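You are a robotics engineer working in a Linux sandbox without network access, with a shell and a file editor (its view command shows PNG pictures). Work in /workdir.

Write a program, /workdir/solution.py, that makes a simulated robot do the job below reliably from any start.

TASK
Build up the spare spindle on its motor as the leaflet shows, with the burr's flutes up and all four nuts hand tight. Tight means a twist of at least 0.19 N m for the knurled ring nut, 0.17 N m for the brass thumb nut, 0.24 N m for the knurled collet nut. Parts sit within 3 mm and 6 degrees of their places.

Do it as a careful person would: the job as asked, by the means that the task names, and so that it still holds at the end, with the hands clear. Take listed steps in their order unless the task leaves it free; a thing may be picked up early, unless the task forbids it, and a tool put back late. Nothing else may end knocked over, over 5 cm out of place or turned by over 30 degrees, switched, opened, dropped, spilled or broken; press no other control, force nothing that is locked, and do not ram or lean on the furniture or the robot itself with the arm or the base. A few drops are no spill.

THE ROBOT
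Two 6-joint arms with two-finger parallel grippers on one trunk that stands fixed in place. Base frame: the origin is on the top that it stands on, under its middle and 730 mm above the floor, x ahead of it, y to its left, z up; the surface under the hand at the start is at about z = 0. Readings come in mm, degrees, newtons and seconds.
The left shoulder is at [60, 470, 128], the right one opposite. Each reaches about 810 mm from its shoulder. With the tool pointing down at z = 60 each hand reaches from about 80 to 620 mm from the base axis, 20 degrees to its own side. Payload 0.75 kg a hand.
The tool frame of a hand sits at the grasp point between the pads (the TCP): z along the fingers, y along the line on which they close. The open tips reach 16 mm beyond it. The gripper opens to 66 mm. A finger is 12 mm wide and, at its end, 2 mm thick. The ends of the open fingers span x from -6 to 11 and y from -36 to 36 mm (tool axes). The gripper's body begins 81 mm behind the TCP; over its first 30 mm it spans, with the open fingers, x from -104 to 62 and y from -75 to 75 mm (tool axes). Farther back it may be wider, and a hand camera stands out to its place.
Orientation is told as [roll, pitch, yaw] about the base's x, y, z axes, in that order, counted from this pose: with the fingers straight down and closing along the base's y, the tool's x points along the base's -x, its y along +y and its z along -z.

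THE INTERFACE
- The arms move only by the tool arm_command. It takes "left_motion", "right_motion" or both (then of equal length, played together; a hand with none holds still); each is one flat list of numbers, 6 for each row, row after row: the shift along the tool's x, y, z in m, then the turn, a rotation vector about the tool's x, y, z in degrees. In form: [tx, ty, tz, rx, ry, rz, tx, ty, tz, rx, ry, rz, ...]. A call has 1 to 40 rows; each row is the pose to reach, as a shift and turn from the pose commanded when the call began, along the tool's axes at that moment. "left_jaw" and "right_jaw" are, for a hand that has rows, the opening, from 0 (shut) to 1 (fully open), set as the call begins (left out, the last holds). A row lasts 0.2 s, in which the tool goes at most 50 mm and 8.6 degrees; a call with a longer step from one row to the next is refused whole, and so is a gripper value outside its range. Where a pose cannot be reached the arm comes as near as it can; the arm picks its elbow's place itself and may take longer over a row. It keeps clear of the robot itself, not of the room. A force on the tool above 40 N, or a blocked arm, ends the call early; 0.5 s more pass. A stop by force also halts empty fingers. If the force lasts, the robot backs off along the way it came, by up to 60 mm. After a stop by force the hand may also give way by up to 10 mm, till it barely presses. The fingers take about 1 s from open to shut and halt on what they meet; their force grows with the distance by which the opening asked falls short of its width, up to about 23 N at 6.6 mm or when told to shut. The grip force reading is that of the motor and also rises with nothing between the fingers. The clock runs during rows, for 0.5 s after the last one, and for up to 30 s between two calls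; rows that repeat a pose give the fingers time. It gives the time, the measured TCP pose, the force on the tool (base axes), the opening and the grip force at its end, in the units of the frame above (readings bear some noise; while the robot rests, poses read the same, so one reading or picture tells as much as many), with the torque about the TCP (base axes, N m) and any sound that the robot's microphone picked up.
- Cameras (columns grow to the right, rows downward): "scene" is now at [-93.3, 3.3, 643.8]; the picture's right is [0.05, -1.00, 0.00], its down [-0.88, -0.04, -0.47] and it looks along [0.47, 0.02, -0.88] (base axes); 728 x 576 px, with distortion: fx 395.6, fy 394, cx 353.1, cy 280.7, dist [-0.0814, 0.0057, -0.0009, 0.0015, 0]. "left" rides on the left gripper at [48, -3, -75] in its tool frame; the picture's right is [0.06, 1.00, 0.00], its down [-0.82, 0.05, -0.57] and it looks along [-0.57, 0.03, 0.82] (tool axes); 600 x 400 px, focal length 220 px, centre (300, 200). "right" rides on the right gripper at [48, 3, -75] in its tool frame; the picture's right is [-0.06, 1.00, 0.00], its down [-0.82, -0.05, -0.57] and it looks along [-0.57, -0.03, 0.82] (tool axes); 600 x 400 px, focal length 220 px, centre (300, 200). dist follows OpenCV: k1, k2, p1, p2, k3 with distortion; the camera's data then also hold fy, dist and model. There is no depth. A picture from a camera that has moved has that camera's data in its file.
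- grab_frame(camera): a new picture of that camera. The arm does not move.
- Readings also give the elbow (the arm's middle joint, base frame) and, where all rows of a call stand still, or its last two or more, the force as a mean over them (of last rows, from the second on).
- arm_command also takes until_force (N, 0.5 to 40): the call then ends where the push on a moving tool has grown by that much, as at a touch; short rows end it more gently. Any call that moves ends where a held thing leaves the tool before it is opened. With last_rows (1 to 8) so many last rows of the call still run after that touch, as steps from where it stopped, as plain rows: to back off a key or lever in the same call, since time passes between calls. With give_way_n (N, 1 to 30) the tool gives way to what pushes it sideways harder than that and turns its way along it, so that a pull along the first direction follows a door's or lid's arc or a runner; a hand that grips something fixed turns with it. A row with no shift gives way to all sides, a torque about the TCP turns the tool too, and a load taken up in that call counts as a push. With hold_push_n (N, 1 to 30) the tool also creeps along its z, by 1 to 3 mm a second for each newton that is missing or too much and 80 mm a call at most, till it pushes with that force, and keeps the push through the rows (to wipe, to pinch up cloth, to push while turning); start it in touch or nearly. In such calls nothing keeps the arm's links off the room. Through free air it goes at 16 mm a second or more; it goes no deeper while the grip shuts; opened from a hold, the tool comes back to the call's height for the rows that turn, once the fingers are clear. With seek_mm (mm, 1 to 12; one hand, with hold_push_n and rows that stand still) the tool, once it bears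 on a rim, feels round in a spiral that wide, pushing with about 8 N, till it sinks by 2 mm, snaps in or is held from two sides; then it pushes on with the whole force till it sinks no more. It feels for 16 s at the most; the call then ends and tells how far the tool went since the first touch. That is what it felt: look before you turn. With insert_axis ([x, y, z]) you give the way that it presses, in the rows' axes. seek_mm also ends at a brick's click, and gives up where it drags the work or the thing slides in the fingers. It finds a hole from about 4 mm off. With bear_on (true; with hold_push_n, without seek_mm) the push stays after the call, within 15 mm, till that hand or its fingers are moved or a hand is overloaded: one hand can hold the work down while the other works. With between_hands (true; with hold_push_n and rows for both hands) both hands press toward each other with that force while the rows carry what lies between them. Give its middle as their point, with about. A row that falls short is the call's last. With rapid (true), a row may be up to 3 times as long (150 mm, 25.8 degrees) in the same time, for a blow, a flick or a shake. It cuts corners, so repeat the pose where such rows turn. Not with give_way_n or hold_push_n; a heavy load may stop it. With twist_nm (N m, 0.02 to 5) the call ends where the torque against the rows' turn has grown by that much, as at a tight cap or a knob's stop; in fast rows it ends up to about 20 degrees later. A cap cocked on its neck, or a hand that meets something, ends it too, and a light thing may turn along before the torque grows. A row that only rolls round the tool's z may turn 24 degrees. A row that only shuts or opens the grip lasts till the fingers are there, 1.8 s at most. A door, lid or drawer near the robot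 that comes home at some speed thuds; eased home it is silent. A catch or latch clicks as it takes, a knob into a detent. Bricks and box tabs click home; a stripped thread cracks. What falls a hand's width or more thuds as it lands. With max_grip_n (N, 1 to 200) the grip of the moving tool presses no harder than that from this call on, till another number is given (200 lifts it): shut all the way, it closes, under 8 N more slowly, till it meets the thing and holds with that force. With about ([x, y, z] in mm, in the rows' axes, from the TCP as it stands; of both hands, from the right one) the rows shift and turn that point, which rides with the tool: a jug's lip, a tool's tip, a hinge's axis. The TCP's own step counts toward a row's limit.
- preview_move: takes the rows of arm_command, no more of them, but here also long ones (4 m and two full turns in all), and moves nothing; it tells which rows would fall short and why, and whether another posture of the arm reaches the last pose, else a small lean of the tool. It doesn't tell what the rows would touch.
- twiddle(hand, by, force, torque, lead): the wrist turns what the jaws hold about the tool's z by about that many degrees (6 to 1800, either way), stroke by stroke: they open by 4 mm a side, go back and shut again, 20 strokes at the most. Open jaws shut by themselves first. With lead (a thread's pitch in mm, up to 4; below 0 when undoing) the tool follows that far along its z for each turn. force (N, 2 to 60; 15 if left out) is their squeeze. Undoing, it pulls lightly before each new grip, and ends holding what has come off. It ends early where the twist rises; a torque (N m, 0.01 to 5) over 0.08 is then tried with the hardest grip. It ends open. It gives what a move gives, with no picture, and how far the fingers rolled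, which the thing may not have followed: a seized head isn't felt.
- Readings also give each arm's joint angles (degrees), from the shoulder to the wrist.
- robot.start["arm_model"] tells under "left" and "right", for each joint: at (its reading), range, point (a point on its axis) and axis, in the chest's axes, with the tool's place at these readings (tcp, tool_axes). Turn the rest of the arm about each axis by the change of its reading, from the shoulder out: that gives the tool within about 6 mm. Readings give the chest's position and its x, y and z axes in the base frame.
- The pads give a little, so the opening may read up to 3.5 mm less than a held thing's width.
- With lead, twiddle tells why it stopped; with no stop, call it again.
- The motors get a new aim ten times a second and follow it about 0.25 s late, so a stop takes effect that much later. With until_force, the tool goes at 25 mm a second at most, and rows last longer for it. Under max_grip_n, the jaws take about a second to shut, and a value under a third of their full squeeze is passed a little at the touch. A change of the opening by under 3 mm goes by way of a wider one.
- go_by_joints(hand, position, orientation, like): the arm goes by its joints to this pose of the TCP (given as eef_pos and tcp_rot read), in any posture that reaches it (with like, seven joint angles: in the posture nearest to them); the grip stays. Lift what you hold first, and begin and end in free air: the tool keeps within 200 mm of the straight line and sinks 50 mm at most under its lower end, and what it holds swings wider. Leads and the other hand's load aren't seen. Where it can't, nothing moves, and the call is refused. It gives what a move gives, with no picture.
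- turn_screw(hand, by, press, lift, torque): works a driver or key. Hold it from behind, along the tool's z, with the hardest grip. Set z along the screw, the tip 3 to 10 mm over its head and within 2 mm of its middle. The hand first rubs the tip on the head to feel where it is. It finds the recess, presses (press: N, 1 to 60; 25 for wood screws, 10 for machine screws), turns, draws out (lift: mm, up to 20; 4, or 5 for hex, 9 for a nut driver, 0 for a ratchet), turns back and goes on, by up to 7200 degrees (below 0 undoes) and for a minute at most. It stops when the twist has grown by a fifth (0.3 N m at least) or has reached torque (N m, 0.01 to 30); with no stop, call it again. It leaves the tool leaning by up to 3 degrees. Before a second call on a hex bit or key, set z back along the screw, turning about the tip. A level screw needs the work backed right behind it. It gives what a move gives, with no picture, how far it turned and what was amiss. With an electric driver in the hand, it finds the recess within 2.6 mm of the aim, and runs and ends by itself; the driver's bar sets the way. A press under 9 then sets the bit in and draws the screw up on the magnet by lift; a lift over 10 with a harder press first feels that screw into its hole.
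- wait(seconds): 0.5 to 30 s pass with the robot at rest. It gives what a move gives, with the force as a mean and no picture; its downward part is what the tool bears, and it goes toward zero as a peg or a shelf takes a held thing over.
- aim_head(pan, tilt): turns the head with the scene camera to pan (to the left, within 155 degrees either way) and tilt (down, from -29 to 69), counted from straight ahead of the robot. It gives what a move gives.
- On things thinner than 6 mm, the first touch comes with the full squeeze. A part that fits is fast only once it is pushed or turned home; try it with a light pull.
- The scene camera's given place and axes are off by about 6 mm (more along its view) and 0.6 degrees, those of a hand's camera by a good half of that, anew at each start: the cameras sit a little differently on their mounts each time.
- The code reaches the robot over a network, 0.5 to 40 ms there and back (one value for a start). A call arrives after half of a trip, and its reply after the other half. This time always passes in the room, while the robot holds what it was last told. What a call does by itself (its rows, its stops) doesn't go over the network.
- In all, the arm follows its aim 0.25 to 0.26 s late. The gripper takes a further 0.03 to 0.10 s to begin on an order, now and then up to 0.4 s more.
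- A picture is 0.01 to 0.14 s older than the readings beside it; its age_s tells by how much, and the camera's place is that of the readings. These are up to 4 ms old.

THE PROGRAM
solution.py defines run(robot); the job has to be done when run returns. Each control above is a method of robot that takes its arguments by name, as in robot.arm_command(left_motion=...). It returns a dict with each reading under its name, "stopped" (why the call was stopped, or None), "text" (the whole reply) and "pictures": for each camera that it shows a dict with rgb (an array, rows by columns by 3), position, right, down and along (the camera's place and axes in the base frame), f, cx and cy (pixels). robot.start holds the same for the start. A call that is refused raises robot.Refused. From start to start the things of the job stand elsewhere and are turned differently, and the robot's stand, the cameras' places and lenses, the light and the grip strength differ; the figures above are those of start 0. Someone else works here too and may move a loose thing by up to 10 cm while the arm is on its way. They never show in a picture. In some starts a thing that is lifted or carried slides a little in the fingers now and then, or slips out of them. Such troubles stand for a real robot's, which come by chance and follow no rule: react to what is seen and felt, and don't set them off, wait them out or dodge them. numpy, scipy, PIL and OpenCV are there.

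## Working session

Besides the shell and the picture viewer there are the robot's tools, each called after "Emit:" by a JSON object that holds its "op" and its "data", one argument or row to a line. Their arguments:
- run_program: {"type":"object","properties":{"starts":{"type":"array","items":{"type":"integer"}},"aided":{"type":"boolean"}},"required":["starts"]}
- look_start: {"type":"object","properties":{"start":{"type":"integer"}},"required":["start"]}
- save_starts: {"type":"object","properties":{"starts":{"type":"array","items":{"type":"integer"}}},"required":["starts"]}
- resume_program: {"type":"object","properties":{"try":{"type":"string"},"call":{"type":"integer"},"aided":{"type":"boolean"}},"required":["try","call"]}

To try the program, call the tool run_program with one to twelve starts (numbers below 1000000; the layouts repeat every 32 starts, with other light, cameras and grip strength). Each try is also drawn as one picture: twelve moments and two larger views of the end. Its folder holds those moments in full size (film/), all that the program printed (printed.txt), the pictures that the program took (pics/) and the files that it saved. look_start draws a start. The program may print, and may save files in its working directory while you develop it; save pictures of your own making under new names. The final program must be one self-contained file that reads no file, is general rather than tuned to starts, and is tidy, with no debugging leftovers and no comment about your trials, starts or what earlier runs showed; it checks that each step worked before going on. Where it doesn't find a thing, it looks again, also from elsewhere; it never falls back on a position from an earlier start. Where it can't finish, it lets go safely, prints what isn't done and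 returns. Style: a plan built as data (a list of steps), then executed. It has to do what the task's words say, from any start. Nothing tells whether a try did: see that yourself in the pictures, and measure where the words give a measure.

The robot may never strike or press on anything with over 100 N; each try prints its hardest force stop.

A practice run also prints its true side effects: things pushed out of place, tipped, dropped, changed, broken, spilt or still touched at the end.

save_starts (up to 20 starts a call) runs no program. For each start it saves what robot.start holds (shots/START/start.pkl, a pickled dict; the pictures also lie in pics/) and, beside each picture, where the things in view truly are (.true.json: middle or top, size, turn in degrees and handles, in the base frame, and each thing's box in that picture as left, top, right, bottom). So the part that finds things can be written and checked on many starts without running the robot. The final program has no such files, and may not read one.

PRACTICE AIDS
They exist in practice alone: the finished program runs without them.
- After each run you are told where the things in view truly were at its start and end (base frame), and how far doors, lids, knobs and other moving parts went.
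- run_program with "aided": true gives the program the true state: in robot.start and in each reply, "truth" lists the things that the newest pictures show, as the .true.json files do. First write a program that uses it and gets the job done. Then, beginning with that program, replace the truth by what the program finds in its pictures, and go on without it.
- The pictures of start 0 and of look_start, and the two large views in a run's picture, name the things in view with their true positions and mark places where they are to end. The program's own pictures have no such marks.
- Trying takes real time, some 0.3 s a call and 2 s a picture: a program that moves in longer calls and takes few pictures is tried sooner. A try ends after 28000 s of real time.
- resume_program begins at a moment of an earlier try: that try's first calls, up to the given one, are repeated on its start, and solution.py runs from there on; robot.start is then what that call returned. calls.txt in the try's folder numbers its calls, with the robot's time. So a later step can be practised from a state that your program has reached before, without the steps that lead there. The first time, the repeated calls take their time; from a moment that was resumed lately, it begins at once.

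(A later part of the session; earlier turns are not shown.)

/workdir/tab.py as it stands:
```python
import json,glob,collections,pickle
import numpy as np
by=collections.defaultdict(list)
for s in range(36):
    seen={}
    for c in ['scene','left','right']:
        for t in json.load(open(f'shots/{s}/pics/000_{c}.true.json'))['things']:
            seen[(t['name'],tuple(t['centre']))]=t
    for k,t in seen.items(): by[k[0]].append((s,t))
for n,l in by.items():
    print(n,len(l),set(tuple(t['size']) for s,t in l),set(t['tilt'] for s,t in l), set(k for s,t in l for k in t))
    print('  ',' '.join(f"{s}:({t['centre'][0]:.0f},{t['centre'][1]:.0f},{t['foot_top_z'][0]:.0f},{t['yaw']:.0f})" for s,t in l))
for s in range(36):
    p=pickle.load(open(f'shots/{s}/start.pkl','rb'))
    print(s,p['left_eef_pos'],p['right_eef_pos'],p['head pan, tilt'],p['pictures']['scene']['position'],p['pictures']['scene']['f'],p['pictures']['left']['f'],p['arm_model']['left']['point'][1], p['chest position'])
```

```bash
cd /workdir; cat > tab2.py <<'E'
import json,glob,collections,pickle
import numpy as np
for s in range(32):
    seen={}
    for c in ['scene','left','right']:
        for t in json.load(open(f'shots/{s}/pics/000_{c}.true.json'))['things']:
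            seen[(t['name'],tuple(t['centre']))]=t
    m=[t for t in seen.values() if t['name']=='spindle motor'][0]
    print(s,'motor x',m['centre'][0],'; '.join(f"{t['name']} {t['centre']} tilt {t['tilt']} yaw {t['yaw']}" for t in seen.values() if t['tilt']!=0))
E
python3 tab2.py
python3 - <<'E'
from PIL import Image
import pickle
for s in [0,13,18,29,30,9,11,15]:
    p=pickle.load(open(f'/workdir/shots/{s}/start.pkl','rb'))
im=Image.fromarray(pickle.load(open('/workdir/shots/18/start.pkl','rb'))['pictures']['scene']['rgb'])
im.resize((728*2,576*2),Image.LANCZOS).save('/tmp/a.png')
E
```

```text
0 motor x 240.0 
1 motor x 190.0 end shield [374.0, 355.0, 18.0] tilt 8 yaw 79.0
2 motor x 290.0 brass spacer [447.0, 329.0, 15.0] tilt 27 yaw -58.0; brass thumb nut [140.0, -176.0, 8.0] tilt 180 yaw -56.0
3 motor x 290.0 steel dowel [158.0, -249.0, 4.0] tilt 90 yaw -90.0; end shield [139.0, 294.0, 19.0] tilt 7 yaw -40.0
4 motor x 290.0 end shield [481.0, 171.0, 18.0] tilt 6 yaw 136.0; nose housing [478.0, 397.0, 29.0] tilt 90 yaw -51.0; dust ring [380.0, -320.0, 13.0] tilt 26 yaw 37.0
5 motor x 290.0 brass thumb nut [445.0, -265.0, 11.0] tilt 56 yaw 139.0
6 motor x 290.0 ball bearing [193.0, 379.0, 15.0] tilt 24 yaw -101.0; brass spacer [163.0, 130.0, 15.0] tilt 27 yaw 55.0; knurled ring nut [159.0, -245.0, 12.0] tilt 20 yaw -49.0
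7 motor x 290.0 end shield [462.0, 263.0, 19.0] tilt 9 yaw 103.0; ball bearing [157.0, 180.0, 13.0] tilt 18 yaw -73.0
8 motor x 290.0 
9 motor x 290.0 end shield [459.0, 52.0, 20.0] tilt 7 yaw 34.0; spring collet [345.0, -334.0, 8.0] tilt 83 yaw -26.0; brass thumb nut [160.0, 130.0, 11.0] tilt 90 yaw -88.0; knurled collet nut [269.0, -336.0, 15.0] tilt 90 yaw -180.0
10 motor x 290.0 end shield [146.0, 168.0, 19.0] tilt 8 yaw -4.0
11 motor x 290.0 end shield [447.0, 102.0, 21.0] tilt 9 yaw 148.0; nose housing [180.0, 366.0, 46.0] tilt 20 yaw -105.0
12 motor x 290.0 ball bearing [156.0, 187.0, 12.0] tilt 17 yaw -78.0; knurled ring nut [170.0, -174.0, 15.0] tilt 33 yaw -96.0; brass thumb nut [390.0, -320.0, 11.0] tilt 52 yaw -36.0
13 motor x 240.0 end shield [406.0, 135.0, 20.0] tilt 8 yaw -135.0; nose housing [105.0, 283.0, 34.0] tilt 82 yaw -163.0
14 motor x 290.0 steel dowel [452.0, -234.0, 4.0] tilt 90 yaw -91.0; end shield [473.0, 303.0, 19.0] tilt 6 yaw -31.0; ball bearing [156.0, 191.0, 12.0] tilt 17 yaw 155.0; nose housing [254.0, 435.0, 29.0] tilt 90 yaw -173.0; dust ring [242.0, -324.0, 12.0] tilt 23 yaw 170.0
15 motor x 190.0 steel dowel [350.0, 165.0, 4.0] tilt 90 yaw -94.0; end shield [343.0, 63.0, 22.0] tilt 11 yaw -68.0
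16 motor x 290.0 steel dowel [172.0, -263.0, 15.0] tilt 27 yaw 22.0; end shield [461.0, 183.0, 20.0] tilt 7 yaw -14.0; knurled collet nut [461.0, -269.0, 15.0] tilt 90 yaw 95.0
17 motor x 290.0 end shield [429.0, 400.0, 19.0] tilt 9 yaw -168.0; ball bearing [161.0, 268.0, 13.0] tilt 20 yaw -17.0; dust ring [439.0, 63.0, 15.0] tilt 36 yaw 153.0; brass thumb nut [308.0, -320.0, 10.0] tilt 47 yaw -143.0
18 motor x 240.0 end shield [390.0, 53.0, 22.0] tilt 10 yaw -132.0
19 motor x 290.0 end shield [483.0, 137.0, 18.0] tilt 6 yaw -170.0
20 motor x 290.0 end shield [208.0, 416.0, 18.0] tilt 6 yaw 42.0; ball bearing [332.0, 392.0, 12.0] tilt 16 yaw 167.0; nose housing [92.0, 113.0, 29.0] tilt 90 yaw 111.0; brass thumb nut [449.0, -238.0, 11.0] tilt 90 yaw -91.0
21 motor x 290.0 ball bearing [452.0, 300.0, 13.0] tilt 18 yaw -113.0; brass thumb nut [451.0, 50.0, 11.0] tilt 90 yaw -96.0
22 motor x 290.0 ball bearing [158.0, 250.0, 13.0] tilt 18 yaw 155.0
23 motor x 290.0 steel dowel [451.0, -83.0, 4.0] tilt 90 yaw 90.0; end shield [146.0, 236.0, 19.0] tilt 8 yaw 61.0; nose housing [502.0, 10.0, 29.0] tilt 90 yaw 83.0; dust ring [439.0, -269.0, 15.0] tilt 37 yaw -127.0; spring collet [160.0, -138.0, 8.0] tilt 83 yaw -98.0
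24 motor x 290.0 steel dowel [363.0, -327.0, 4.0] tilt 90 yaw 0.0; end shield [461.0, 346.0, 19.0] tilt 10 yaw -96.0; ball bearing [324.0, 378.0, 15.0] tilt 25 yaw -96.0; knurled ring nut [409.0, -315.0, 15.0] tilt 31 yaw 158.0
25 motor x 290.0 end shield [449.0, 195.0, 21.0] tilt 8 yaw 144.0; ball bearing [169.0, 198.0, 16.0] tilt 27 yaw 99.0; ball bearing [392.0, 381.0, 14.0] tilt 22 yaw -19.0
26 motor x 290.0 steel dowel [451.0, -99.0, 4.0] tilt 90 yaw -89.0
27 motor x 190.0 
28 motor x 290.0 brass spacer [303.0, 381.0, 15.0] tilt 28 yaw 170.0; nose housing [84.0, 200.0, 29.0] tilt 90 yaw 104.0; dust ring [170.0, -195.0, 15.0] tilt 35 yaw -81.0; spring collet [449.0, -65.0, 8.0] tilt 86 yaw 92.0
29 motor x 240.0 brass spacer [232.0, 386.0, 14.0] tilt 22 yaw -117.0; nose housing [459.0, 211.0, 28.0] tilt 90 yaw -86.0; spring collet [400.0, 66.0, 8.0] tilt 83 yaw 80.0
30 motor x 290.0 dust ring [438.0, -42.0, 16.0] tilt 38 yaw -89.0
31 motor x 190.0 dust ring [70.0, -223.0, 15.0] tilt 34 yaw -107.0; brass thumb nut [191.0, -320.0, 10.0] tilt 45 yaw 64.0
```

View /tmp/a.png

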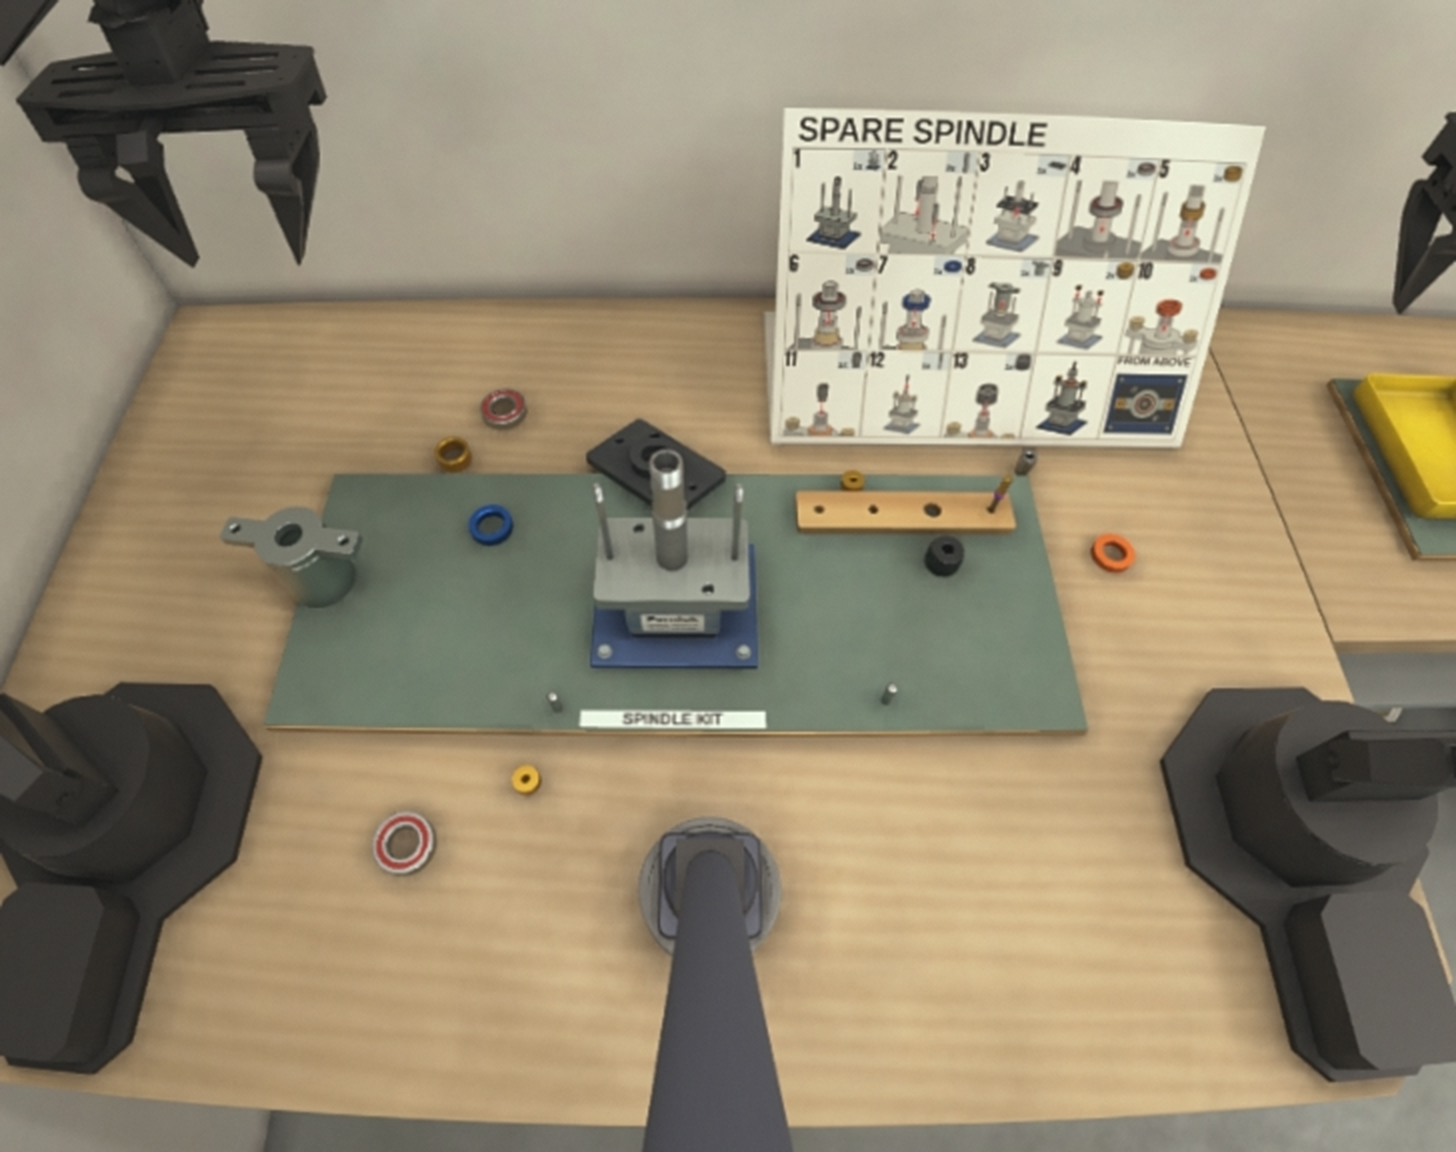

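```bash
cd /workdir; cat > solution.py <<'E'
import numpy as np, os, sys, time, pickle
from scipy.spatial.transform import Rotation as Rot
R0=np.diag([-1.,1,-1])
def rpy2R(r): return Rot.from_euler('xyz',r,degrees=True).as_matrix()@R0
def run(robot):
    print(os.getcwd(), os.listdir('.'), os.path.exists('/workdir/tab.py'), os.cpu_count(), sys.version)
    print([a for a in dir(robot) if not a.startswith('_')])
    s=robot.start
    cmd={h:(np.array(s[h+'_eef_pos']),rpy2R(s[h+'_tcp_rot'])) for h in ('left','right')}
    def move(h,p,rpy,**k):
        p0,Ra=cmd[h]; Rb=rpy2R(rpy); p=np.array(p,float)
        d=Ra.T@(p-p0); rv=Rot.from_matrix(Ra.T@Rb).as_rotvec(degrees=True)
        n=int(max(1,np.ceil(np.linalg.norm(d)/30),np.ceil(np.linalg.norm(rv)/6)))
        rows=[]
        for i in list(range(1,n+1))+[n,n]: rows+=list(d*i/n/1000)+list(rv*i/n)
        t=time.time()
        r=robot.arm_command(**{h+'_motion':rows},**k)
        cmd[h]=(p,Rb)
        print('move',h,p,rpy,'->',r[h+'_eef_pos'],r[h+'_tcp_rot'],r[h+'_wrist_force'],r['stopped'],list(r['pictures']),round(time.time()-t,2))
        return r
    def grab(c):
        t=time.time(); r=robot.grab_frame(camera=c); print('grab',c,list(r.keys()),round(time.time()-t,2)); return r
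    r=move('right',[330,-270,330],[0,0,0]); print(r['text']); print(r.keys())
    r=grab('right'); print(r['text']); print(r.get('truth'))
    move('right',[400,-190,240],[0,-35,0]); grab('right')
    move('right',[400,-330,240],[0,-35,0]); grab('right')
    move('right',[380,-330,160],[0,-35,0]); grab('right')
    move('right',[380,-190,160],[0,-35,0]); grab('right')
    move('right',[330,-270,330],[0,0,0])
    move('left',[260,100,300],[0,0,-90]); grab('left')
    move('left',[240,30,260],[0,0,-90]); grab('left')
    move('left',[240,130,220],[0,0,-90]); grab('left')
    move('left',[240,130,160],[20,0,-90]); grab('left')
    robot.aim_head(pan=0,tilt=45); grab('scene')
E
```

```text
(no output)
```

Emit:
{"op": "run_program", "data": {
  "starts": [18],
  "aided": true
}}

```text
start 18: the program ran to its end; ended at 23 s after 21 calls; force stops 0; side effects: none; picture: runs/004_start18/film.png
truly, at the start (base frame, mm): steel dowel middle [144.0, 124.0, 27.0], turned -45.0 degrees; steel dowel middle [152.0, -144.0, 27.0], turned -169.0 degrees; end shield middle [390.0, 53.0, 22.0], turned -132.0 degrees; ball bearing middle [35.0, 234.0, 6.0], turned 144.0 degrees; ball bearing middle [471.0, 213.0, 6.0], turned 93.0 degrees; brass spacer middle [410.0, 255.0, 8.0], turned -4.0 degrees; nose housing middle [264.0, 349.0, 50.0], turned 83.0 degrees; dust ring middle [300.0, -375.0, 5.0], turned -123.0 degrees; spring collet middle [397.0, -308.0, 14.0], turned 92.0 degrees; gold trimming burr middle [335.0, -260.0, 43.0], turned -90.0 degrees; knurled ring nut middle [320.0, 202.0, 18.0], turned 74.0 degrees; brass thumb nut middle [85.0, 144.0, 8.0], turned -79.0 degrees; brass thumb nut middle [367.0, -134.0, 20.0], turned -172.0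 degrees; knurled collet nut middle [285.0, -209.0, 24.0], turned -77.0 degrees; spindle leaflet middle [524.0, -270.0, 133.0], turned -90.0 degrees; spindle motor middle [240.0, 30.0, 114.0], turned -90.0 degrees
truly, at the end (base frame, mm): steel dowel middle [144.0, 124.0, 27.0], turned -45.0 degrees; steel dowel middle [152.0, -144.0, 27.0], turned -169.0 degrees; end shield middle [390.0, 53.0, 22.0], turned -132.0 degrees; ball bearing middle [35.0, 234.0, 6.0], turned 144.0 degrees; ball bearing middle [471.0, 213.0, 6.0], turned 93.0 degrees; brass spacer middle [410.0, 255.0, 8.0], turned -4.0 degrees; nose housing middle [264.0, 349.0, 50.0], turned 83.0 degrees; dust ring middle [300.0, -375.0, 5.0], turned -123.0 degrees; spring collet middle [397.0, -308.0, 14.0], turned 92.0 degrees; gold trimming burr middle [335.0, -260.0, 43.0], turned -90.0 degrees; knurled ring nut middle [320.0, 202.0, 18.0], turned 74.0 degrees; brass thumb nut middle [85.0, 144.0, 8.0], turned -79.0 degrees; brass thumb nut middle [367.0, -134.0, 20.0], turned -172.0 degrees; knurled collet nut middle [285.0, -209.0, 24.0], turned -77.0 degrees; spindle motor middle [240.0, 30.0, 114.0], turned -90.0 degrees; spindle kit board middle [255.0, 30.0, 12.0], turned -90.0 degrees
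4.0]}, {'name': 'knurled ring nut', 'centre': [320.0, 202.0, 18.0], 'size': [40.0, 40.0, 11.0], 'yaw': 74.0, 'tilt': 0, 'foot_top_z': [12.0, 23.0]}, {'name': 'brass thumb nut', 'centre': [85.0, 144.0, 8.0], 'size': [22.0, 22.0, 15.0], 'yaw': -79.0, 'tilt': 0, 'foot_top_z': [0.0, 15.0]}, {'name': 'brass thumb nut', 'centre': [367.0, -134.0, 20.0], 'size': [22.0, 22.0, 15.0], 'yaw': -172.0, 'tilt': 0, 'foot_top_z': [12.0, 27.0]}, {'name': 'knurled collet nut', 'centre': [285.0, -209.0, 24.0], 'size': [32.0, 32.0, 24.0], 'yaw': -77.0, 'tilt': 0, 'foot_top_z': [12.0, 36.0]}, {'name': 'spindle leaflet', 'centre': [524.0, -270.0, 133.0], 'size': [420.0, 193.0, 265.0], 'yaw': -90.0, 'tilt': 0, 'foot_top_z': [0.0, 265.0]}, {'name': 'spindle motor', 'centre': [240.0, 30.0, 114.0], 'size': [140.0, 120.0, 204.0], 'yaw': -90.0, 'tilt': 0, 'foot_top_z': [12.0, 217.0]}]
move right [ 400. -190.  240.] [0, -35, 0] -> [399.7, -191.5, 242.2] [-0.5, -35.1, 0.3] [1.3, 1.3, 3.4] None [] 1.82
grab right ['stopped', 'text', 'taken', 'truth', 'pictures'] 1.12
move right [ 400. -330.  240.] [0, -35, 0] -> [400.8, -328.5, 237.6] [-0.9, -34.5, 0.6] [3.7, 3.3, 2.7] None [] 1.68
grab right ['stopped', 'text', 'taken', 'truth', 'pictures'] 1.68
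move right [ 380. -330.  160.] [0, -35, 0] -> [381.1, -332.3, 161.8] [-0.5, -35.0, 0.3] [2.3, 1.0, 2.4] None [] 1.35
grab right ['stopped', 'text', 'taken', 'truth', 'pictures'] 1.24
move right [ 380. -190.  160.] [0, -35, 0] -> [378.0, -193.7, 156.6] [-1.0, -34.8, 0.8] [-2.8, -4.2, -0.6] None [] 1.58
grab right ['stopped', 'text', 'taken', 'truth', 'pictures'] 1.15
move right [ 330. -270.  330.] [0, 0, 0] -> [328.6, -270.9, 328.3] [-0.7, -0.1, -0.3] [-4.4, -3.3, -5.9] None [] 1.99
move left [260. 100. 300.] [0, 0, -90] -> [259.7, 101.3, 299.5] [0.4, 0.1, -89.9] [-2.7, 6.7, -4.7] None [] 3.79
grab left ['stopped', 'text', 'taken', 'truth', 'pictures'] 1.29
move left [240.  30. 260.] [0, 0, -90] -> [239.9, 30.7, 260.4] [0.3, 0.3, -90.1] [-3.1, 9.6, -4.9] None [] 1.25
grab left ['stopped', 'text', 'taken', 'truth', 'pictures'] 1.77
move left [240. 130. 220.] [0, 0, -90] -> [241.0, 127.2, 215.6] [-0.1, 1.0, -89.9] [3.7, -5.8, 1.3] None [] 1.36
grab left ['stopped', 'text', 'taken', 'truth', 'pictures'] 1.21
move left [240. 130. 160.] [20, 0, -90] -> [240.3, 128.8, 155.9] [20.0, 1.1, -90.2] [2.8, -6.5, 1.6] None [] 1.38
grab left ['stopped', 'text', 'taken', 'truth', 'pictures'] 1.17
grab scene ['stopped', 'text', 'taken', 'truth', 'pictures'] 1.85
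```

```bash
cd /workdir; ls -R runs/004_start18 | head -70; cut -c1-600 runs/004_start18/printed.txt | head -40; cat runs/004_start18/calls.txt | cut -c1-200 | head -8
```

```text
runs/004_start18:
calls.txt
film
film.png
pics
printed.txt
solution.py

runs/004_start18/film:
00_0s.png
01_0s.png
02_7s.png
03_7s.png
04_12s.png
05_12s.png
06_18s.png
07_18s.png
08_23s.png
09_23s.png
10_23s.png
11_23s.png

runs/004_start18/pics:
000_left.json
000_left.png
000_right.json
000_right.png
000_scene.json
000_scene.png
002_right.json
002_right.png
004_right.json
004_right.png
007_right.json
007_right.png
009_right.json
009_right.png
011_right.json
011_right.png
015_left.json
015_left.png
018_left.json
018_left.png
020_left.json
020_left.png
022_left.json
022_left.png
024_scene.json
024_scene.png
/workdir/runs/004_start18 ['.link', 'solution.py', 'printed.txt', 'pics'] True 2 3.13.15 (main, Aug  5 2026, 12:25:43) [GCC 15.3.0]
['Refused', 'start']
move right [ 330. -270.  330.] [0, 0, 0] -> [330.2, -270.1, 329.3] [-0.4, 0.1, 0.2] [-1.6, -2.8, -3.7] None [] 2.02
time: 2.4
left_eef_pos: [312.3, 278.9, 342.3]
left_tcp_rot: [0.5, 0.6, 0.0]
left_wrist_force: [-1.4, 0.2, -2.5]
left_mean force: [-1.34, 1.01, -1.99]
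left_wrist_torque: [-0.03, -0.13, 0.02]
left_finger_gap: 66.2
left_finger_force: 0.0
left_joint angles: [37.1, -3.6, 0.0, 71.9, 0.0, 112.5, 37.1]
left_elbow: [91.0, 449.0, 432.5]
right_eef_pos: [330.2, -270.1, 329.3]
right_tcp_rot: [-0.4, 0.1, 0.2]
right_wrist_force: [-1.6, -2.8, -3.7]
right_mean force: [-3.62, -2.9, -4.27]
right_wrist_torque: [0.1, 0.0, 0.0]
right_finger_gap: 66.1
right_finger_force: 0.1
right_joint angles: [36.7, -1.0, 0.0, 71.5, -0.3, 109.9, 36.4]
right_elbow: [104.9, -436.4, 428.2]
right joints allow a turn about the tool's z of: [130.0, -210.0]
chest position: [-0.0, 0.2, 128.0]
chest axes: [[1.0, 0.0, 0.0], [0.0, 1.0, 0.0], [0.0, 0.0, 1.0]]
head pan, tilt: [0.2, 58.3]
dict_keys(['stopped', 'text', 'time', 'left_eef_pos', 'left_tcp_rot', 'left_wrist_force', 'left_mean force', 'left_wrist_torque', 'left_finger_gap', 'left_finger_force', 'left_joint angles', 'left_elbow', 'right_eef_pos', 'right_tcp_rot', 'right_wrist_force', 'right_mean force', 'right_wrist_torque', 'right_finger_gap', 'right_finger_force', 'right_joint angles', 'right_elbow', "right joints allow a turn about the tool's z of", 'chest position', 'chest axes', 'head pan, tilt', 'truth', 'pictures'])
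grab right ['stopped', 'text', 'taken', 'truth', 'pictures'] 1.19
taken
[{'name': 'steel dowel', 'centre': [144.0, 124.0, 27.0], 'size': [8.0, 8.0, 30.0], 'yaw': -45.0, 'tilt': 0, 'foot_top_z': [12.0, 42.0]}, {'name': 'steel dowel', 'centre': [152.0, -144.0, 27.0], 'size': [8.0, 8.0, 30.0], 'yaw': -169.0, 'tilt': 0, 'foot_top_z': [12.0, 42.0]}, {'name': 'end shield', 'centre': [390.0, 53.0, 22.0], 'size': [120.0, 76.0, 22.0], 'yaw': -132.0, 'tilt': 10, 'foot_top_z': [0.0, 45.0]}, {'name': 'ball bearing', 'centre': [35.0, 234.0, 6.0], 'size': [47.0, 47.0, 12.0], 'yaw': 144.0, 'tilt': 0, 'foot_top_z': [0.0, 12.0]}, {'name': 'ball bearing', 'centre': [471.0, 213.0, 6
move right [ 400. -190.  240.] [0, -35, 0] -> [399.7, -191.5, 242.2] [-0.5, -35.1, 0.3] [1.3, 1.3, 3.4] None [] 1.82
grab right ['stopped', 'text', 'taken', 'truth', 'pictures'] 1.12
move right [ 400. -330.  240.] [0, -35, 0] -> [400.8, -328.5, 237.6] [-0.9, -34.5, 0.6] [3.7, 3.3, 2.7] None [] 1.68
grab right ['stopped', 'text', 'taken', 'truth', 'pictures'] 1.68
move right [ 380. -330.  160.] [0, -35, 0] -> [381.1, -332.3, 161.8] [-0.5, -35.0, 0.3] [2.3, 1.0, 2.4] None [] 1.35
grab right ['stopped', 'text', 'taken', 'truth', 'pictures'] 1.24
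move right [ 380. -190.  160.] [0, -35, 0] -> [378.0, -193.7, 156.6] [-1.0, -34.8, 0.8] [-2.8, -4.2, -0.6] None [] 1.58
grab right ['stopped', 'text', 'taken', 'truth', 'pictures'] 1.15
move right [ 330. -270.  330.] [0, 0, 0] -> [328.6, -270.9, 328.3] [-0.7, -0.1, -0.3] [-4.4, -3.3, -5.9] None [] 1.99
move left [260. 100. 300.] [0, 0, -90] -> [259.7, 101.3, 299.5] [0.4, 0.1, -89.9] [-2.7, 6.7, -4.7] None [] 3.79
1 2.4 s arm_command
2 2.4 s grab_frame
3 4.6 s arm_command
4 4.6 s grab_frame
5 6.5 s arm_command
6 6.5 s grab_frame
7 8.1 s arm_command
8 8.1 s grab_frame
```

View /workdir/runs/004_start18/film.png

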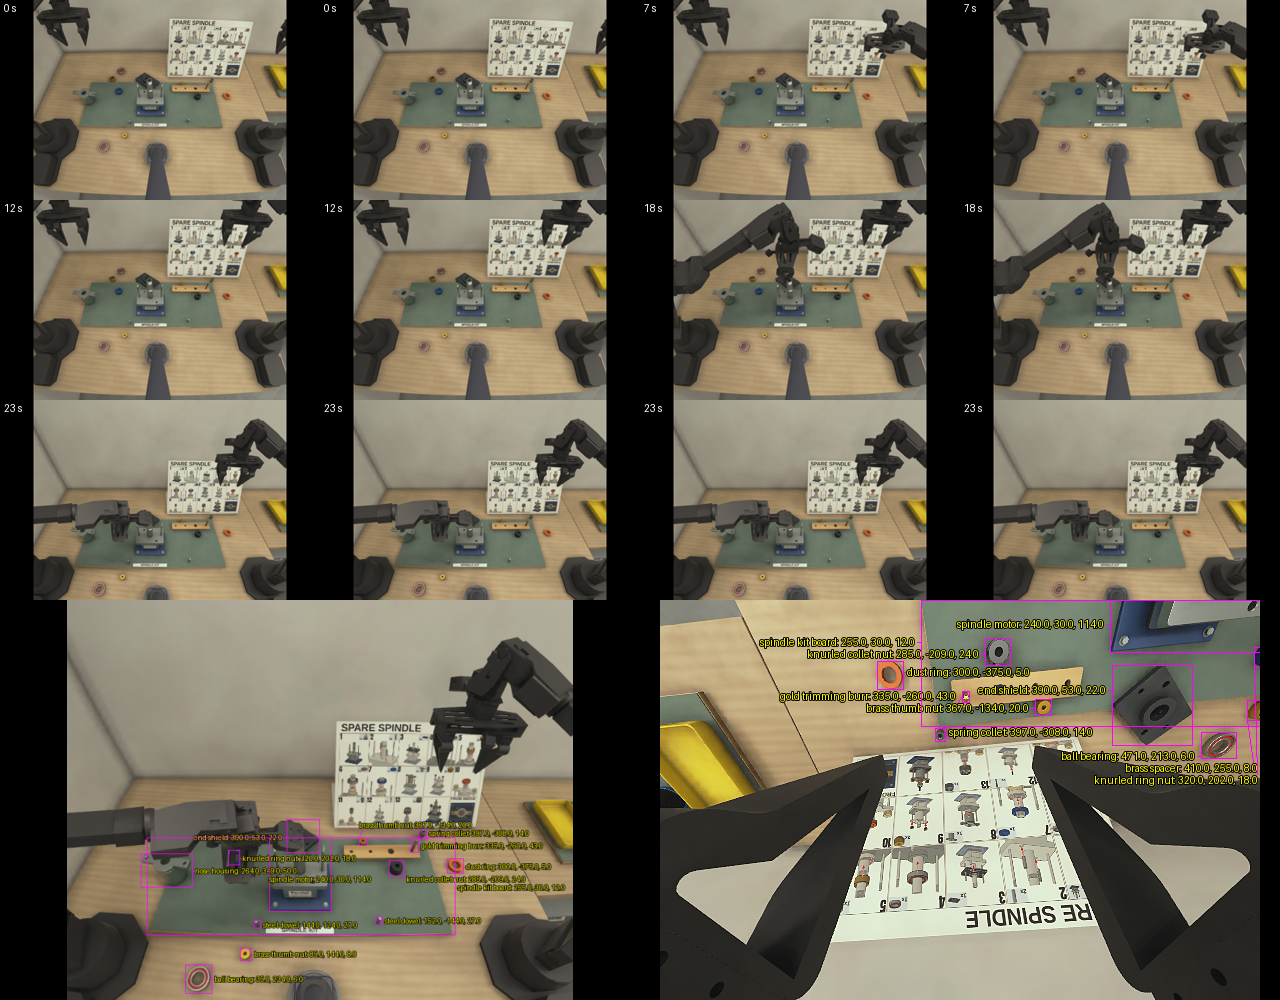

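```bash
cd /workdir; cat > mont.py <<'E'
import sys
from PIL import Image
def mont(files,out,cols=2,scale=1.0,rot=False):
    ims=[Image.open(f).convert('RGB') if isinstance(f,str) else Image.fromarray(f) for f in files]
    if rot: ims=[i.rotate(180) for i in ims]
    ims=[i.resize((int(i.width*scale),int(i.height*scale)),Image.LANCZOS) for i in ims]
    w=max(i.width for i in ims);h=max(i.height for i in ims)
    rows=(len(ims)+cols-1)//cols
    M=Image.new('RGB',(w*cols,h*rows))
    for k,i in enumerate(ims): M.paste(i,((k%cols)*w,(k//cols)*h))
    M.save(out)
if __name__=='__main__':
    mont(sys.argv[4:],'/tmp/m.png',int(sys.argv[1]),float(sys.argv[2]),sys.argv[3]=='1')
E
cd runs/004_start18/pics; python3 /workdir/mont.py 2 1.4 1 004_right.png 007_right.png 009_right.png 011_right.png; cp /tmp/m.png /tmp/m1.png;  python3 /workdir/mont.py 2 1.3 0 015_left.png 018_left.png 020_left.png 022_left.png
```

```text
(no output)
```

View /tmp/m1.png

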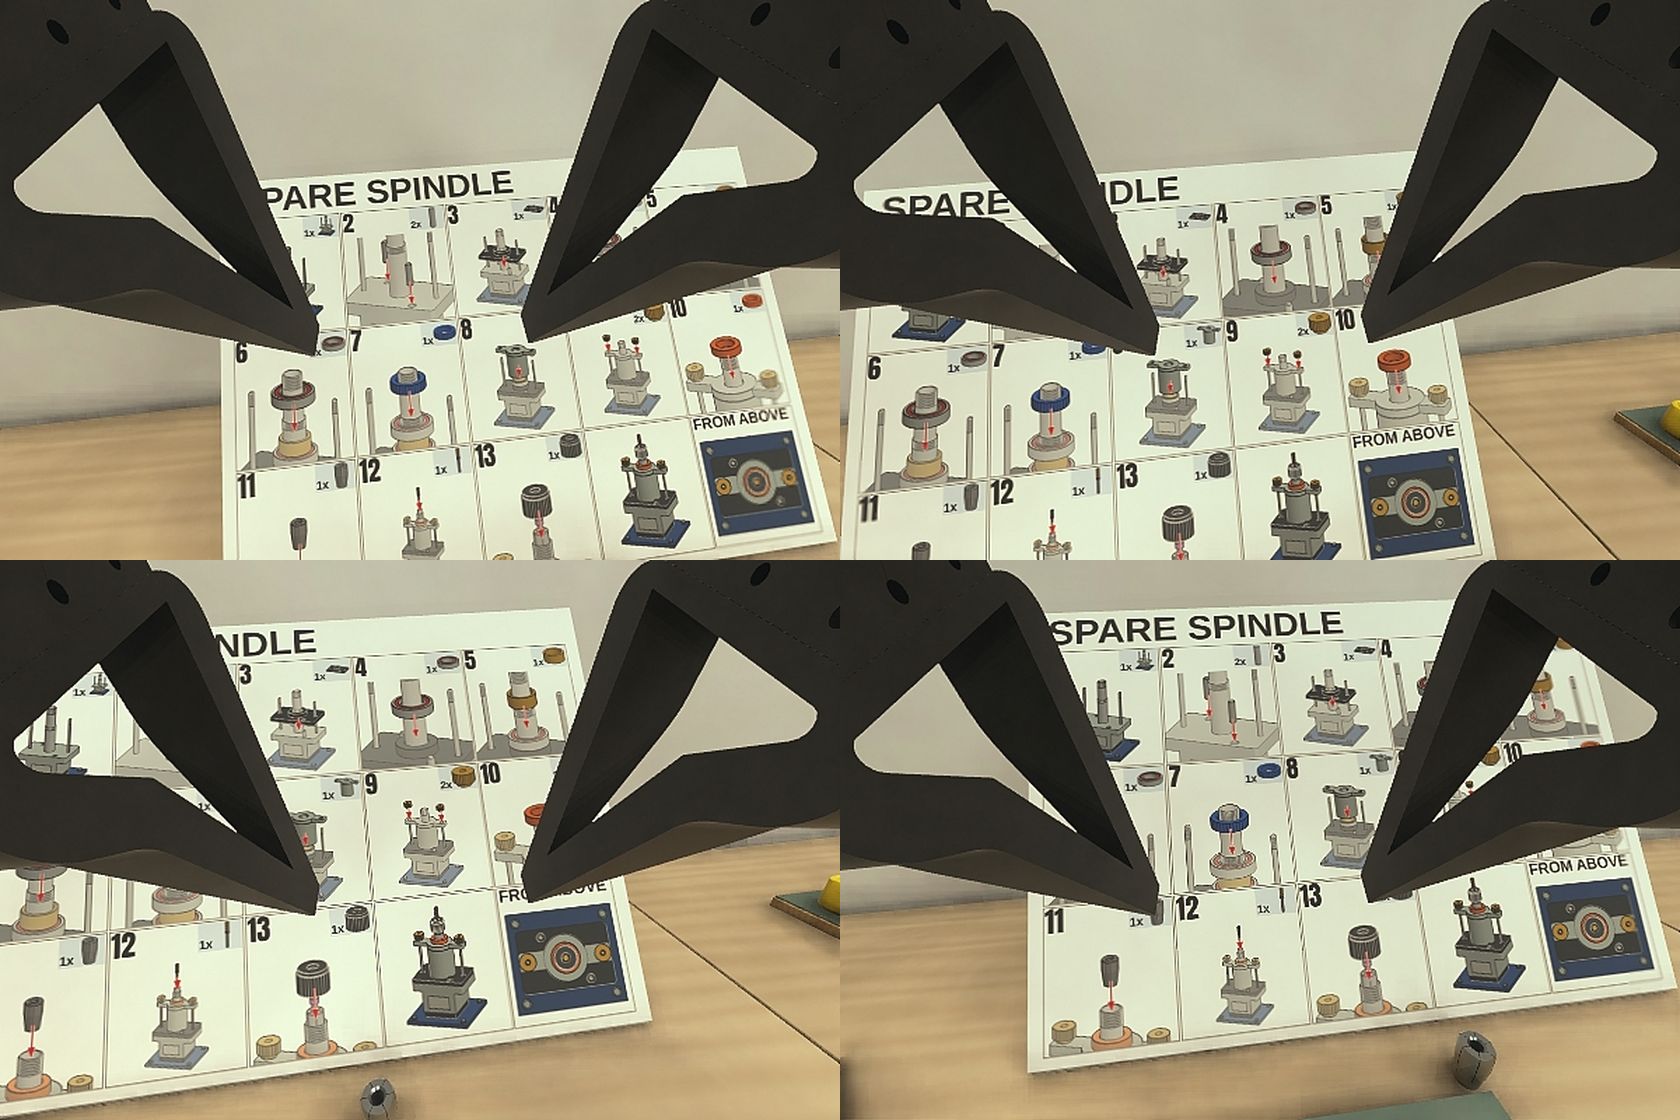

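View /tmp/m.png

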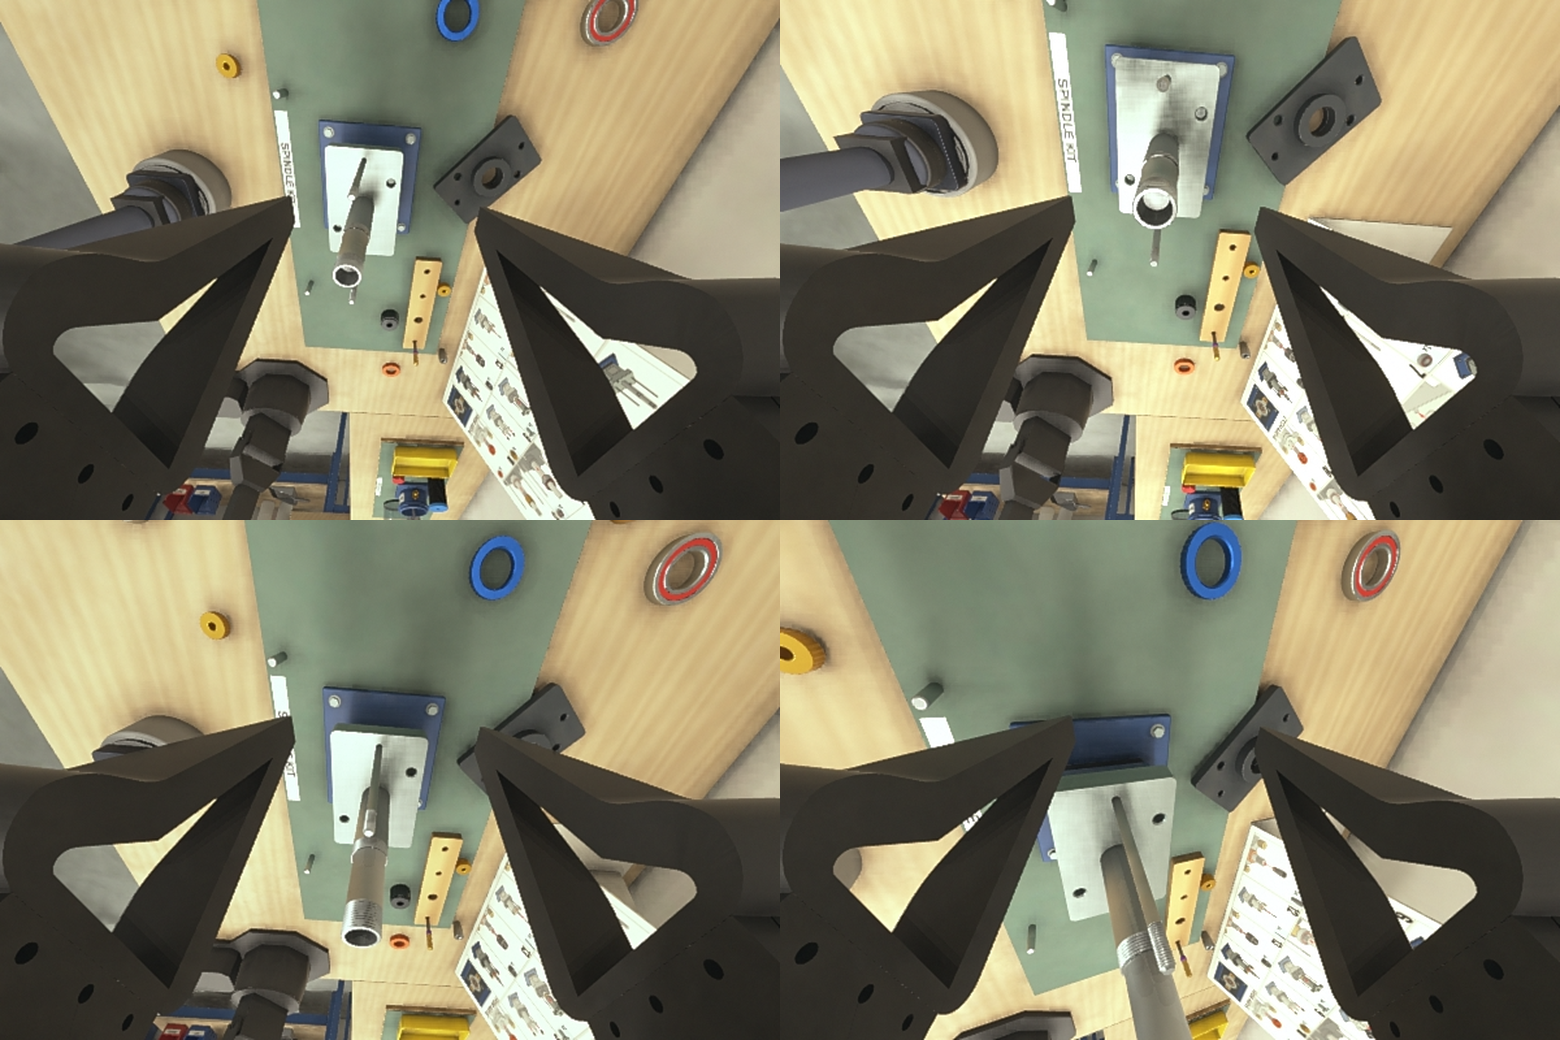

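```bash
mkdir -p /workdir/dev; cd /workdir; python3 -c "
import pkgutil; print([m.name for m in pkgutil.iter_modules() if 'site-packages' in str(m.module_finder)])"; which gcc cc g++; cat > dev/kin0.py <<'E'
import numpy as np, json, time
from scipy.spatial.transform import Rotation as Rot
DOWN=np.diag([-1.,1,-1])
def rx(a):
    c,s=np.cos(np.radians(a)),np.sin(np.radians(a)); return np.array([[1,0,0],[0,c,-s],[0,s,c]])
def ry(a):
    c,s=np.cos(np.radians(a)),np.sin(np.radians(a)); return np.array([[c,0,s],[0,1,0],[-s,0,c]])
def rz(a):
    c,s=np.cos(np.radians(a)),np.sin(np.radians(a)); return np.array([[c,-s,0],[s,c,0],[0,0,1]])
def pose(R=np.eye(3),p=(0,0,0)):
    T=np.eye(4);T[:3,:3]=R;T[:3,3]=p;return T
def inv(T): return pose(T[:3,:3].T,-T[:3,:3].T@T[:3,3])
def rpy2R(r): return rz(r[2])@ry(r[1])@rx(r[0])@DOWN
def R2rpy(R): return Rot.from_matrix(R@DOWN).as_euler('xyz',degrees=True)
def rv(R): return Rot.from_matrix(R).as_rotvec(degrees=True)
SIGN={'left':np.array([-1,1,1,-1,1,-1.]),'right':np.ones(6)}
SH={'left':np.array([60,470,128.]),'right':np.array([60,-470,128.])}
LO=np.array([-175,-104,2,-175,-105,-175.]);HI=np.array([175,70,178,175,126,175.])
def fk(h,q,frames=False):
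    q=np.asarray(q)*SIGN[h]
    T1=pose(rz(q[0]),SH[h]);T2=T1@pose(ry(q[1]));T3=T2@pose(ry(q[2]),(60,0,300))
    T4=T3@pose(rz(q[3]),(0,0,200));T5=T4@pose(ry(q[4]),(0,0,100));T6=T5@pose(rz(q[5]),(0,0,199.7))
    return [T1,T2,T3,T4,T5,T6] if frames else T6
def ik(h,T):
    w=T[:3,3]-199.7*T[:3,2]-SH[h]
    a=np.degrees(np.arctan2(w[1],w[0]));r=np.hypot(w[0],w[1]);d=np.hypot(r,w[2]);L=np.hypot(60,300);o=np.degrees(np.arctan2(60,300))
    c=(d*d-L*L-300**2)/(2*L*300)
    if abs(c)>1: return None
    e=np.arccos(c); s=np.degrees(np.arctan2(r,w[2])-np.arctan2(300*np.sin(e),L+300*np.cos(e)))-o; e=np.degrees(e)+o
    M=(rz(a)@ry(s+e)).T@T[:3,:3]
    q=np.array([a,s,e,np.degrees(np.arctan2(M[1,2],M[0,2])),np.degrees(np.arccos(M[2,2])),np.degrees(np.arctan2(M[2,1],-M[2,0]))])*SIGN[h]
    return q if (q>=LO).all() and (q<=HI).all() else None
CAM={'left':pose(np.array([[0.06,1,0],[-.82,.05,-.57],[-.57,.03,.82]]).T,(48,-3,-75)),'right':pose(np.array([[-0.06,1,0],[-.82,-.05,-.57],[-.57,-.03,.82]]).T,(48,3,-75))}
for h in CAM: CAM[h][:3,:3]=Rot.from_matrix(CAM[h][:3,:3]).as_matrix()
def jq(r,h): return np.delete(np.array(r[h+'_joint angles']),2)
def tcp(r,h): return pose(rpy2R(r[h+'_tcp_rot']),r[h+'_eef_pos'])
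class Dev:
    def __init__(s,robot):
        s.robot=robot;s.r=robot.start;s.cmd={h:tcp(s.r,h) for h in SH};s.log=open('log.jsonl','w');s.n=0
    def rec(s,kind,r,**k):
        d={a:b for a,b in r.items() if a not in('text','pictures')};d['kind']=kind;d.update(k)
        d['cmd']={h:s.cmd[h].tolist() for h in SH}
        s.log.write(json.dumps(d,default=lambda x:np.asarray(x).tolist())+'\n');s.log.flush()
    def rows(s,h,Ts,jaw=None,**k):
        while Ts:
            T0=s.cmd[h];rows=[];n=0
            for T in Ts[:40]:
                D=inv(T0)@T;v=rv(D[:3,:3])
                if np.linalg.norm(v)>165:break
                rows+=list(D[:3,3]/1000)+list(v);n+=1
            kk=dict(k);kk[h+'_motion']=[float(x) for x in rows]
            if jaw is not None:kk[h+'_jaw']=jaw
            s.r=s.robot.arm_command(**kk);s.cmd[h]=Ts[n-1];Ts=Ts[n:];s.rec('move',s.r,hand=h)
            if s.r['stopped']: print('STOP',s.r['stopped']);break
        return s.r
    def move(s,h,T,step=45,hold=1,**k):
        T0=s.cmd[h];q0=ik(h,T0);q1=ik(h,T)
        if q1 is None: print('unreachable',h,T[:3,3]);return None
        if q0 is None:q0=jq(s.r,h)
        n=1
        while True:
            Ts=[pose(fk(h,q0+(q1-q0)*i/n)[:3,:3],T0[:3,3]+(T[:3,3]-T0[:3,3])*i/n) for i in range(1,n+1)]
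            if all(np.linalg.norm(a[:3,3]-b[:3,3])<=step and np.linalg.norm(rv(a[:3,:3].T@b[:3,:3]))<8.4 for a,b in zip([T0]+Ts,Ts)):break
            n+=1
        return s.rows(h,Ts+[Ts[-1]]*hold,**k)
    def grab(s,c,tag=''):
        r=s.robot.grab_frame(camera=c);p=r['pictures'][c]
        import cv2
        name=f'v{s.n:03d}_{c}.png';s.n+=1;cv2.imwrite(name,p['rgb'][:,:,::-1])
        s.rec('pic',s.r,cam=c,file=name,tag=tag,pic={a:b for a,b in p.items() if a!='rgb'},truth=r.get('truth'))
        return p
def look(h,cam,at,up=None,roll=0):
    """tool pose whose camera stands at cam and has 'at' 20 degrees above its axis; picture's down is the way 'up' (default: away)."""
    cam=np.array(cam,float);z=np.array(at,float)-cam;z/=np.linalg.norm(z)
    u=np.array(up if up is not None else (0,0,1),float)
    y=u-z*(u@z);y/=np.linalg.norm(y);x=np.cross(y,z)
    return pose(np.c_[x,y,z]@rz(roll)@rx(-15),cam)@inv(CAM[h])
E
python3 - <<'E'
import sys;sys.path.insert(0,'/workdir/dev')
from kin0 import *
import pickle
for s in [0,1,2,3,4,18]:
    r=pickle.load(open(f'/workdir/shots/{s}/start.pkl','rb'))
    for h in SH:
        q=np.delete(np.array(r['arm_model'][h]['at']),2);F=fk(h,q,True);T=tcp(r,h)
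        p=r['pictures'][h];C=pose(np.c_[p['right'],p['down'],p['along']],p['position']);X=inv(T)@C
        print(h,(F[-1][:3,3]-T[:3,3]).round(2),rv(F[-1][:3,:3].T@T[:3,:3]).round(2),(ik(h,T)-q).round(2),'elb',(F[2][:3,3]-r[h+'_elbow']).round(1),'cam',X[:3,3].round(1),rv(X[:3,:3]).round(2))
E
```

```text
['OpenGL', 'PIL', 'absl', 'etils', 'fsspec', 'glfw', 'importlib_resources', 'mujoco', 'numpy', 'scipy', 'typing_extensions', 'zipp']
left [ 0.06 -0.27  0.07] [-0.03 -0.09 -0.08] [ 0.03 -0.09  0.13 -0.09 -0.07  0.08] elb [ 0.2 -1.8  0.6] cam [ 47.8  -3.  -74.1] [-27.93 -26.44  83.62]
right [ 0.4  -0.03  0.14] [ 0.03 -0.05  0.06] [ 0.03 -0.11  0.12 -0.03 -0.06  0.08] elb [1.6 0.7 2.1] cam [ 48.1   2.7 -74.2] [-26.81 -28.47  90.17]
left [ 0.13 -0.59 -0.24] [ 0.05 -0.03 -0.06] [-0.03 -0.17  0.21  0.   -0.09  0.04] elb [-1.4  0.2 -0.9] cam [ 48.1  -3.2 -73.7] [-28.11 -26.52  83.61]
right [ 0.11  0.21 -0.19] [ 0.03 -0.05  0.01] [ 0.02 -0.04  0.03 -0.06  0.02  0.01] elb [-1.5  1.6 -0.2] cam [ 48.    3.2 -74.2] [-26.88 -28.59  90.21]
left [ 0.27 -0.44 -0.04] [ 0.05 -0.08 -0.04] [ 0.   -0.17  0.22 -0.03 -0.13  0.03] elb [ 1.9 -0.9  0.5] cam [ 47.8  -2.6 -74.1] [-28.15 -26.38  83.66]
right [-0.08  0.31 -0.06] [-0.   -0.09  0.09] [ 0.01 -0.13  0.19 -0.09 -0.11  0.06] elb [ 0.3 -0.7  0.6] cam [ 47.9   2.6 -74.6] [-26.9  -28.48  90.18]
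left [ 0.27 -0.56 -0.07] [-0.01 -0.05 -0.08] [ 0.02 -0.15  0.19 -0.05 -0.05  0.08] elb [-0.1  0.8  1.3] cam [ 47.5  -3.3 -73.8] [-28.08 -26.47  83.6 ]
right [ 0.23  0.43 -0.22] [ 0.03 -0.07  0.06] [ 0.04 -0.15  0.2  -0.09 -0.06  0.05] elb [-0.3  3.   2.7] cam [ 47.9   2.9 -74.3] [-26.9  -28.49  90.14]
left [ 0.14 -0.34 -0.27] [-0.01 -0.04 -0.03] [ 0.01 -0.08  0.06 -0.04  0.    0.02] elb [ 1.1 -1.1 -1.8] cam [ 48.3  -3.  -73.7] [-28.15 -26.37  83.66]
right [ 0.28  0.32 -0.21] [-0.04 -0.08  0.01] [ 0.02 -0.14  0.14 -0.03 -0.08  0.01] elb [ 0.  -0.6 -0.4] cam [ 47.8   2.9 -74.2] [-26.86 -28.46  90.28]
left [ 0.34 -0.05  0.13] [-0.04 -0.07 -0.06] [ 0.07 -0.09  0.13 -0.07 -0.07  0.1 ] elb [ 1.7 -3.7 -1.3] cam [ 47.8  -2.9 -74.1] [-28.09 -26.47  83.6 ]
right [0.38 0.12 0.16] [-0.03 -0.07  0.07] [-0.05 -0.12  0.14  0.03 -0.08  0.03] elb [-2.1  3.7 -0.4] cam [ 47.9   3.2 -74.3] [-26.89 -28.5   90.14]which: no gcc in (/usr/local/sbin:/usr/local/bin:/usr/sbin:/usr/bin:/sbin:/bin)
which: no cc in (/usr/local/sbin:/usr/local/bin:/usr/sbin:/usr/bin:/sbin:/bin)
which: no g++ in (/usr/local/sbin:/usr/local/bin:/usr/sbin:/usr/bin:/sbin:/bin)
```

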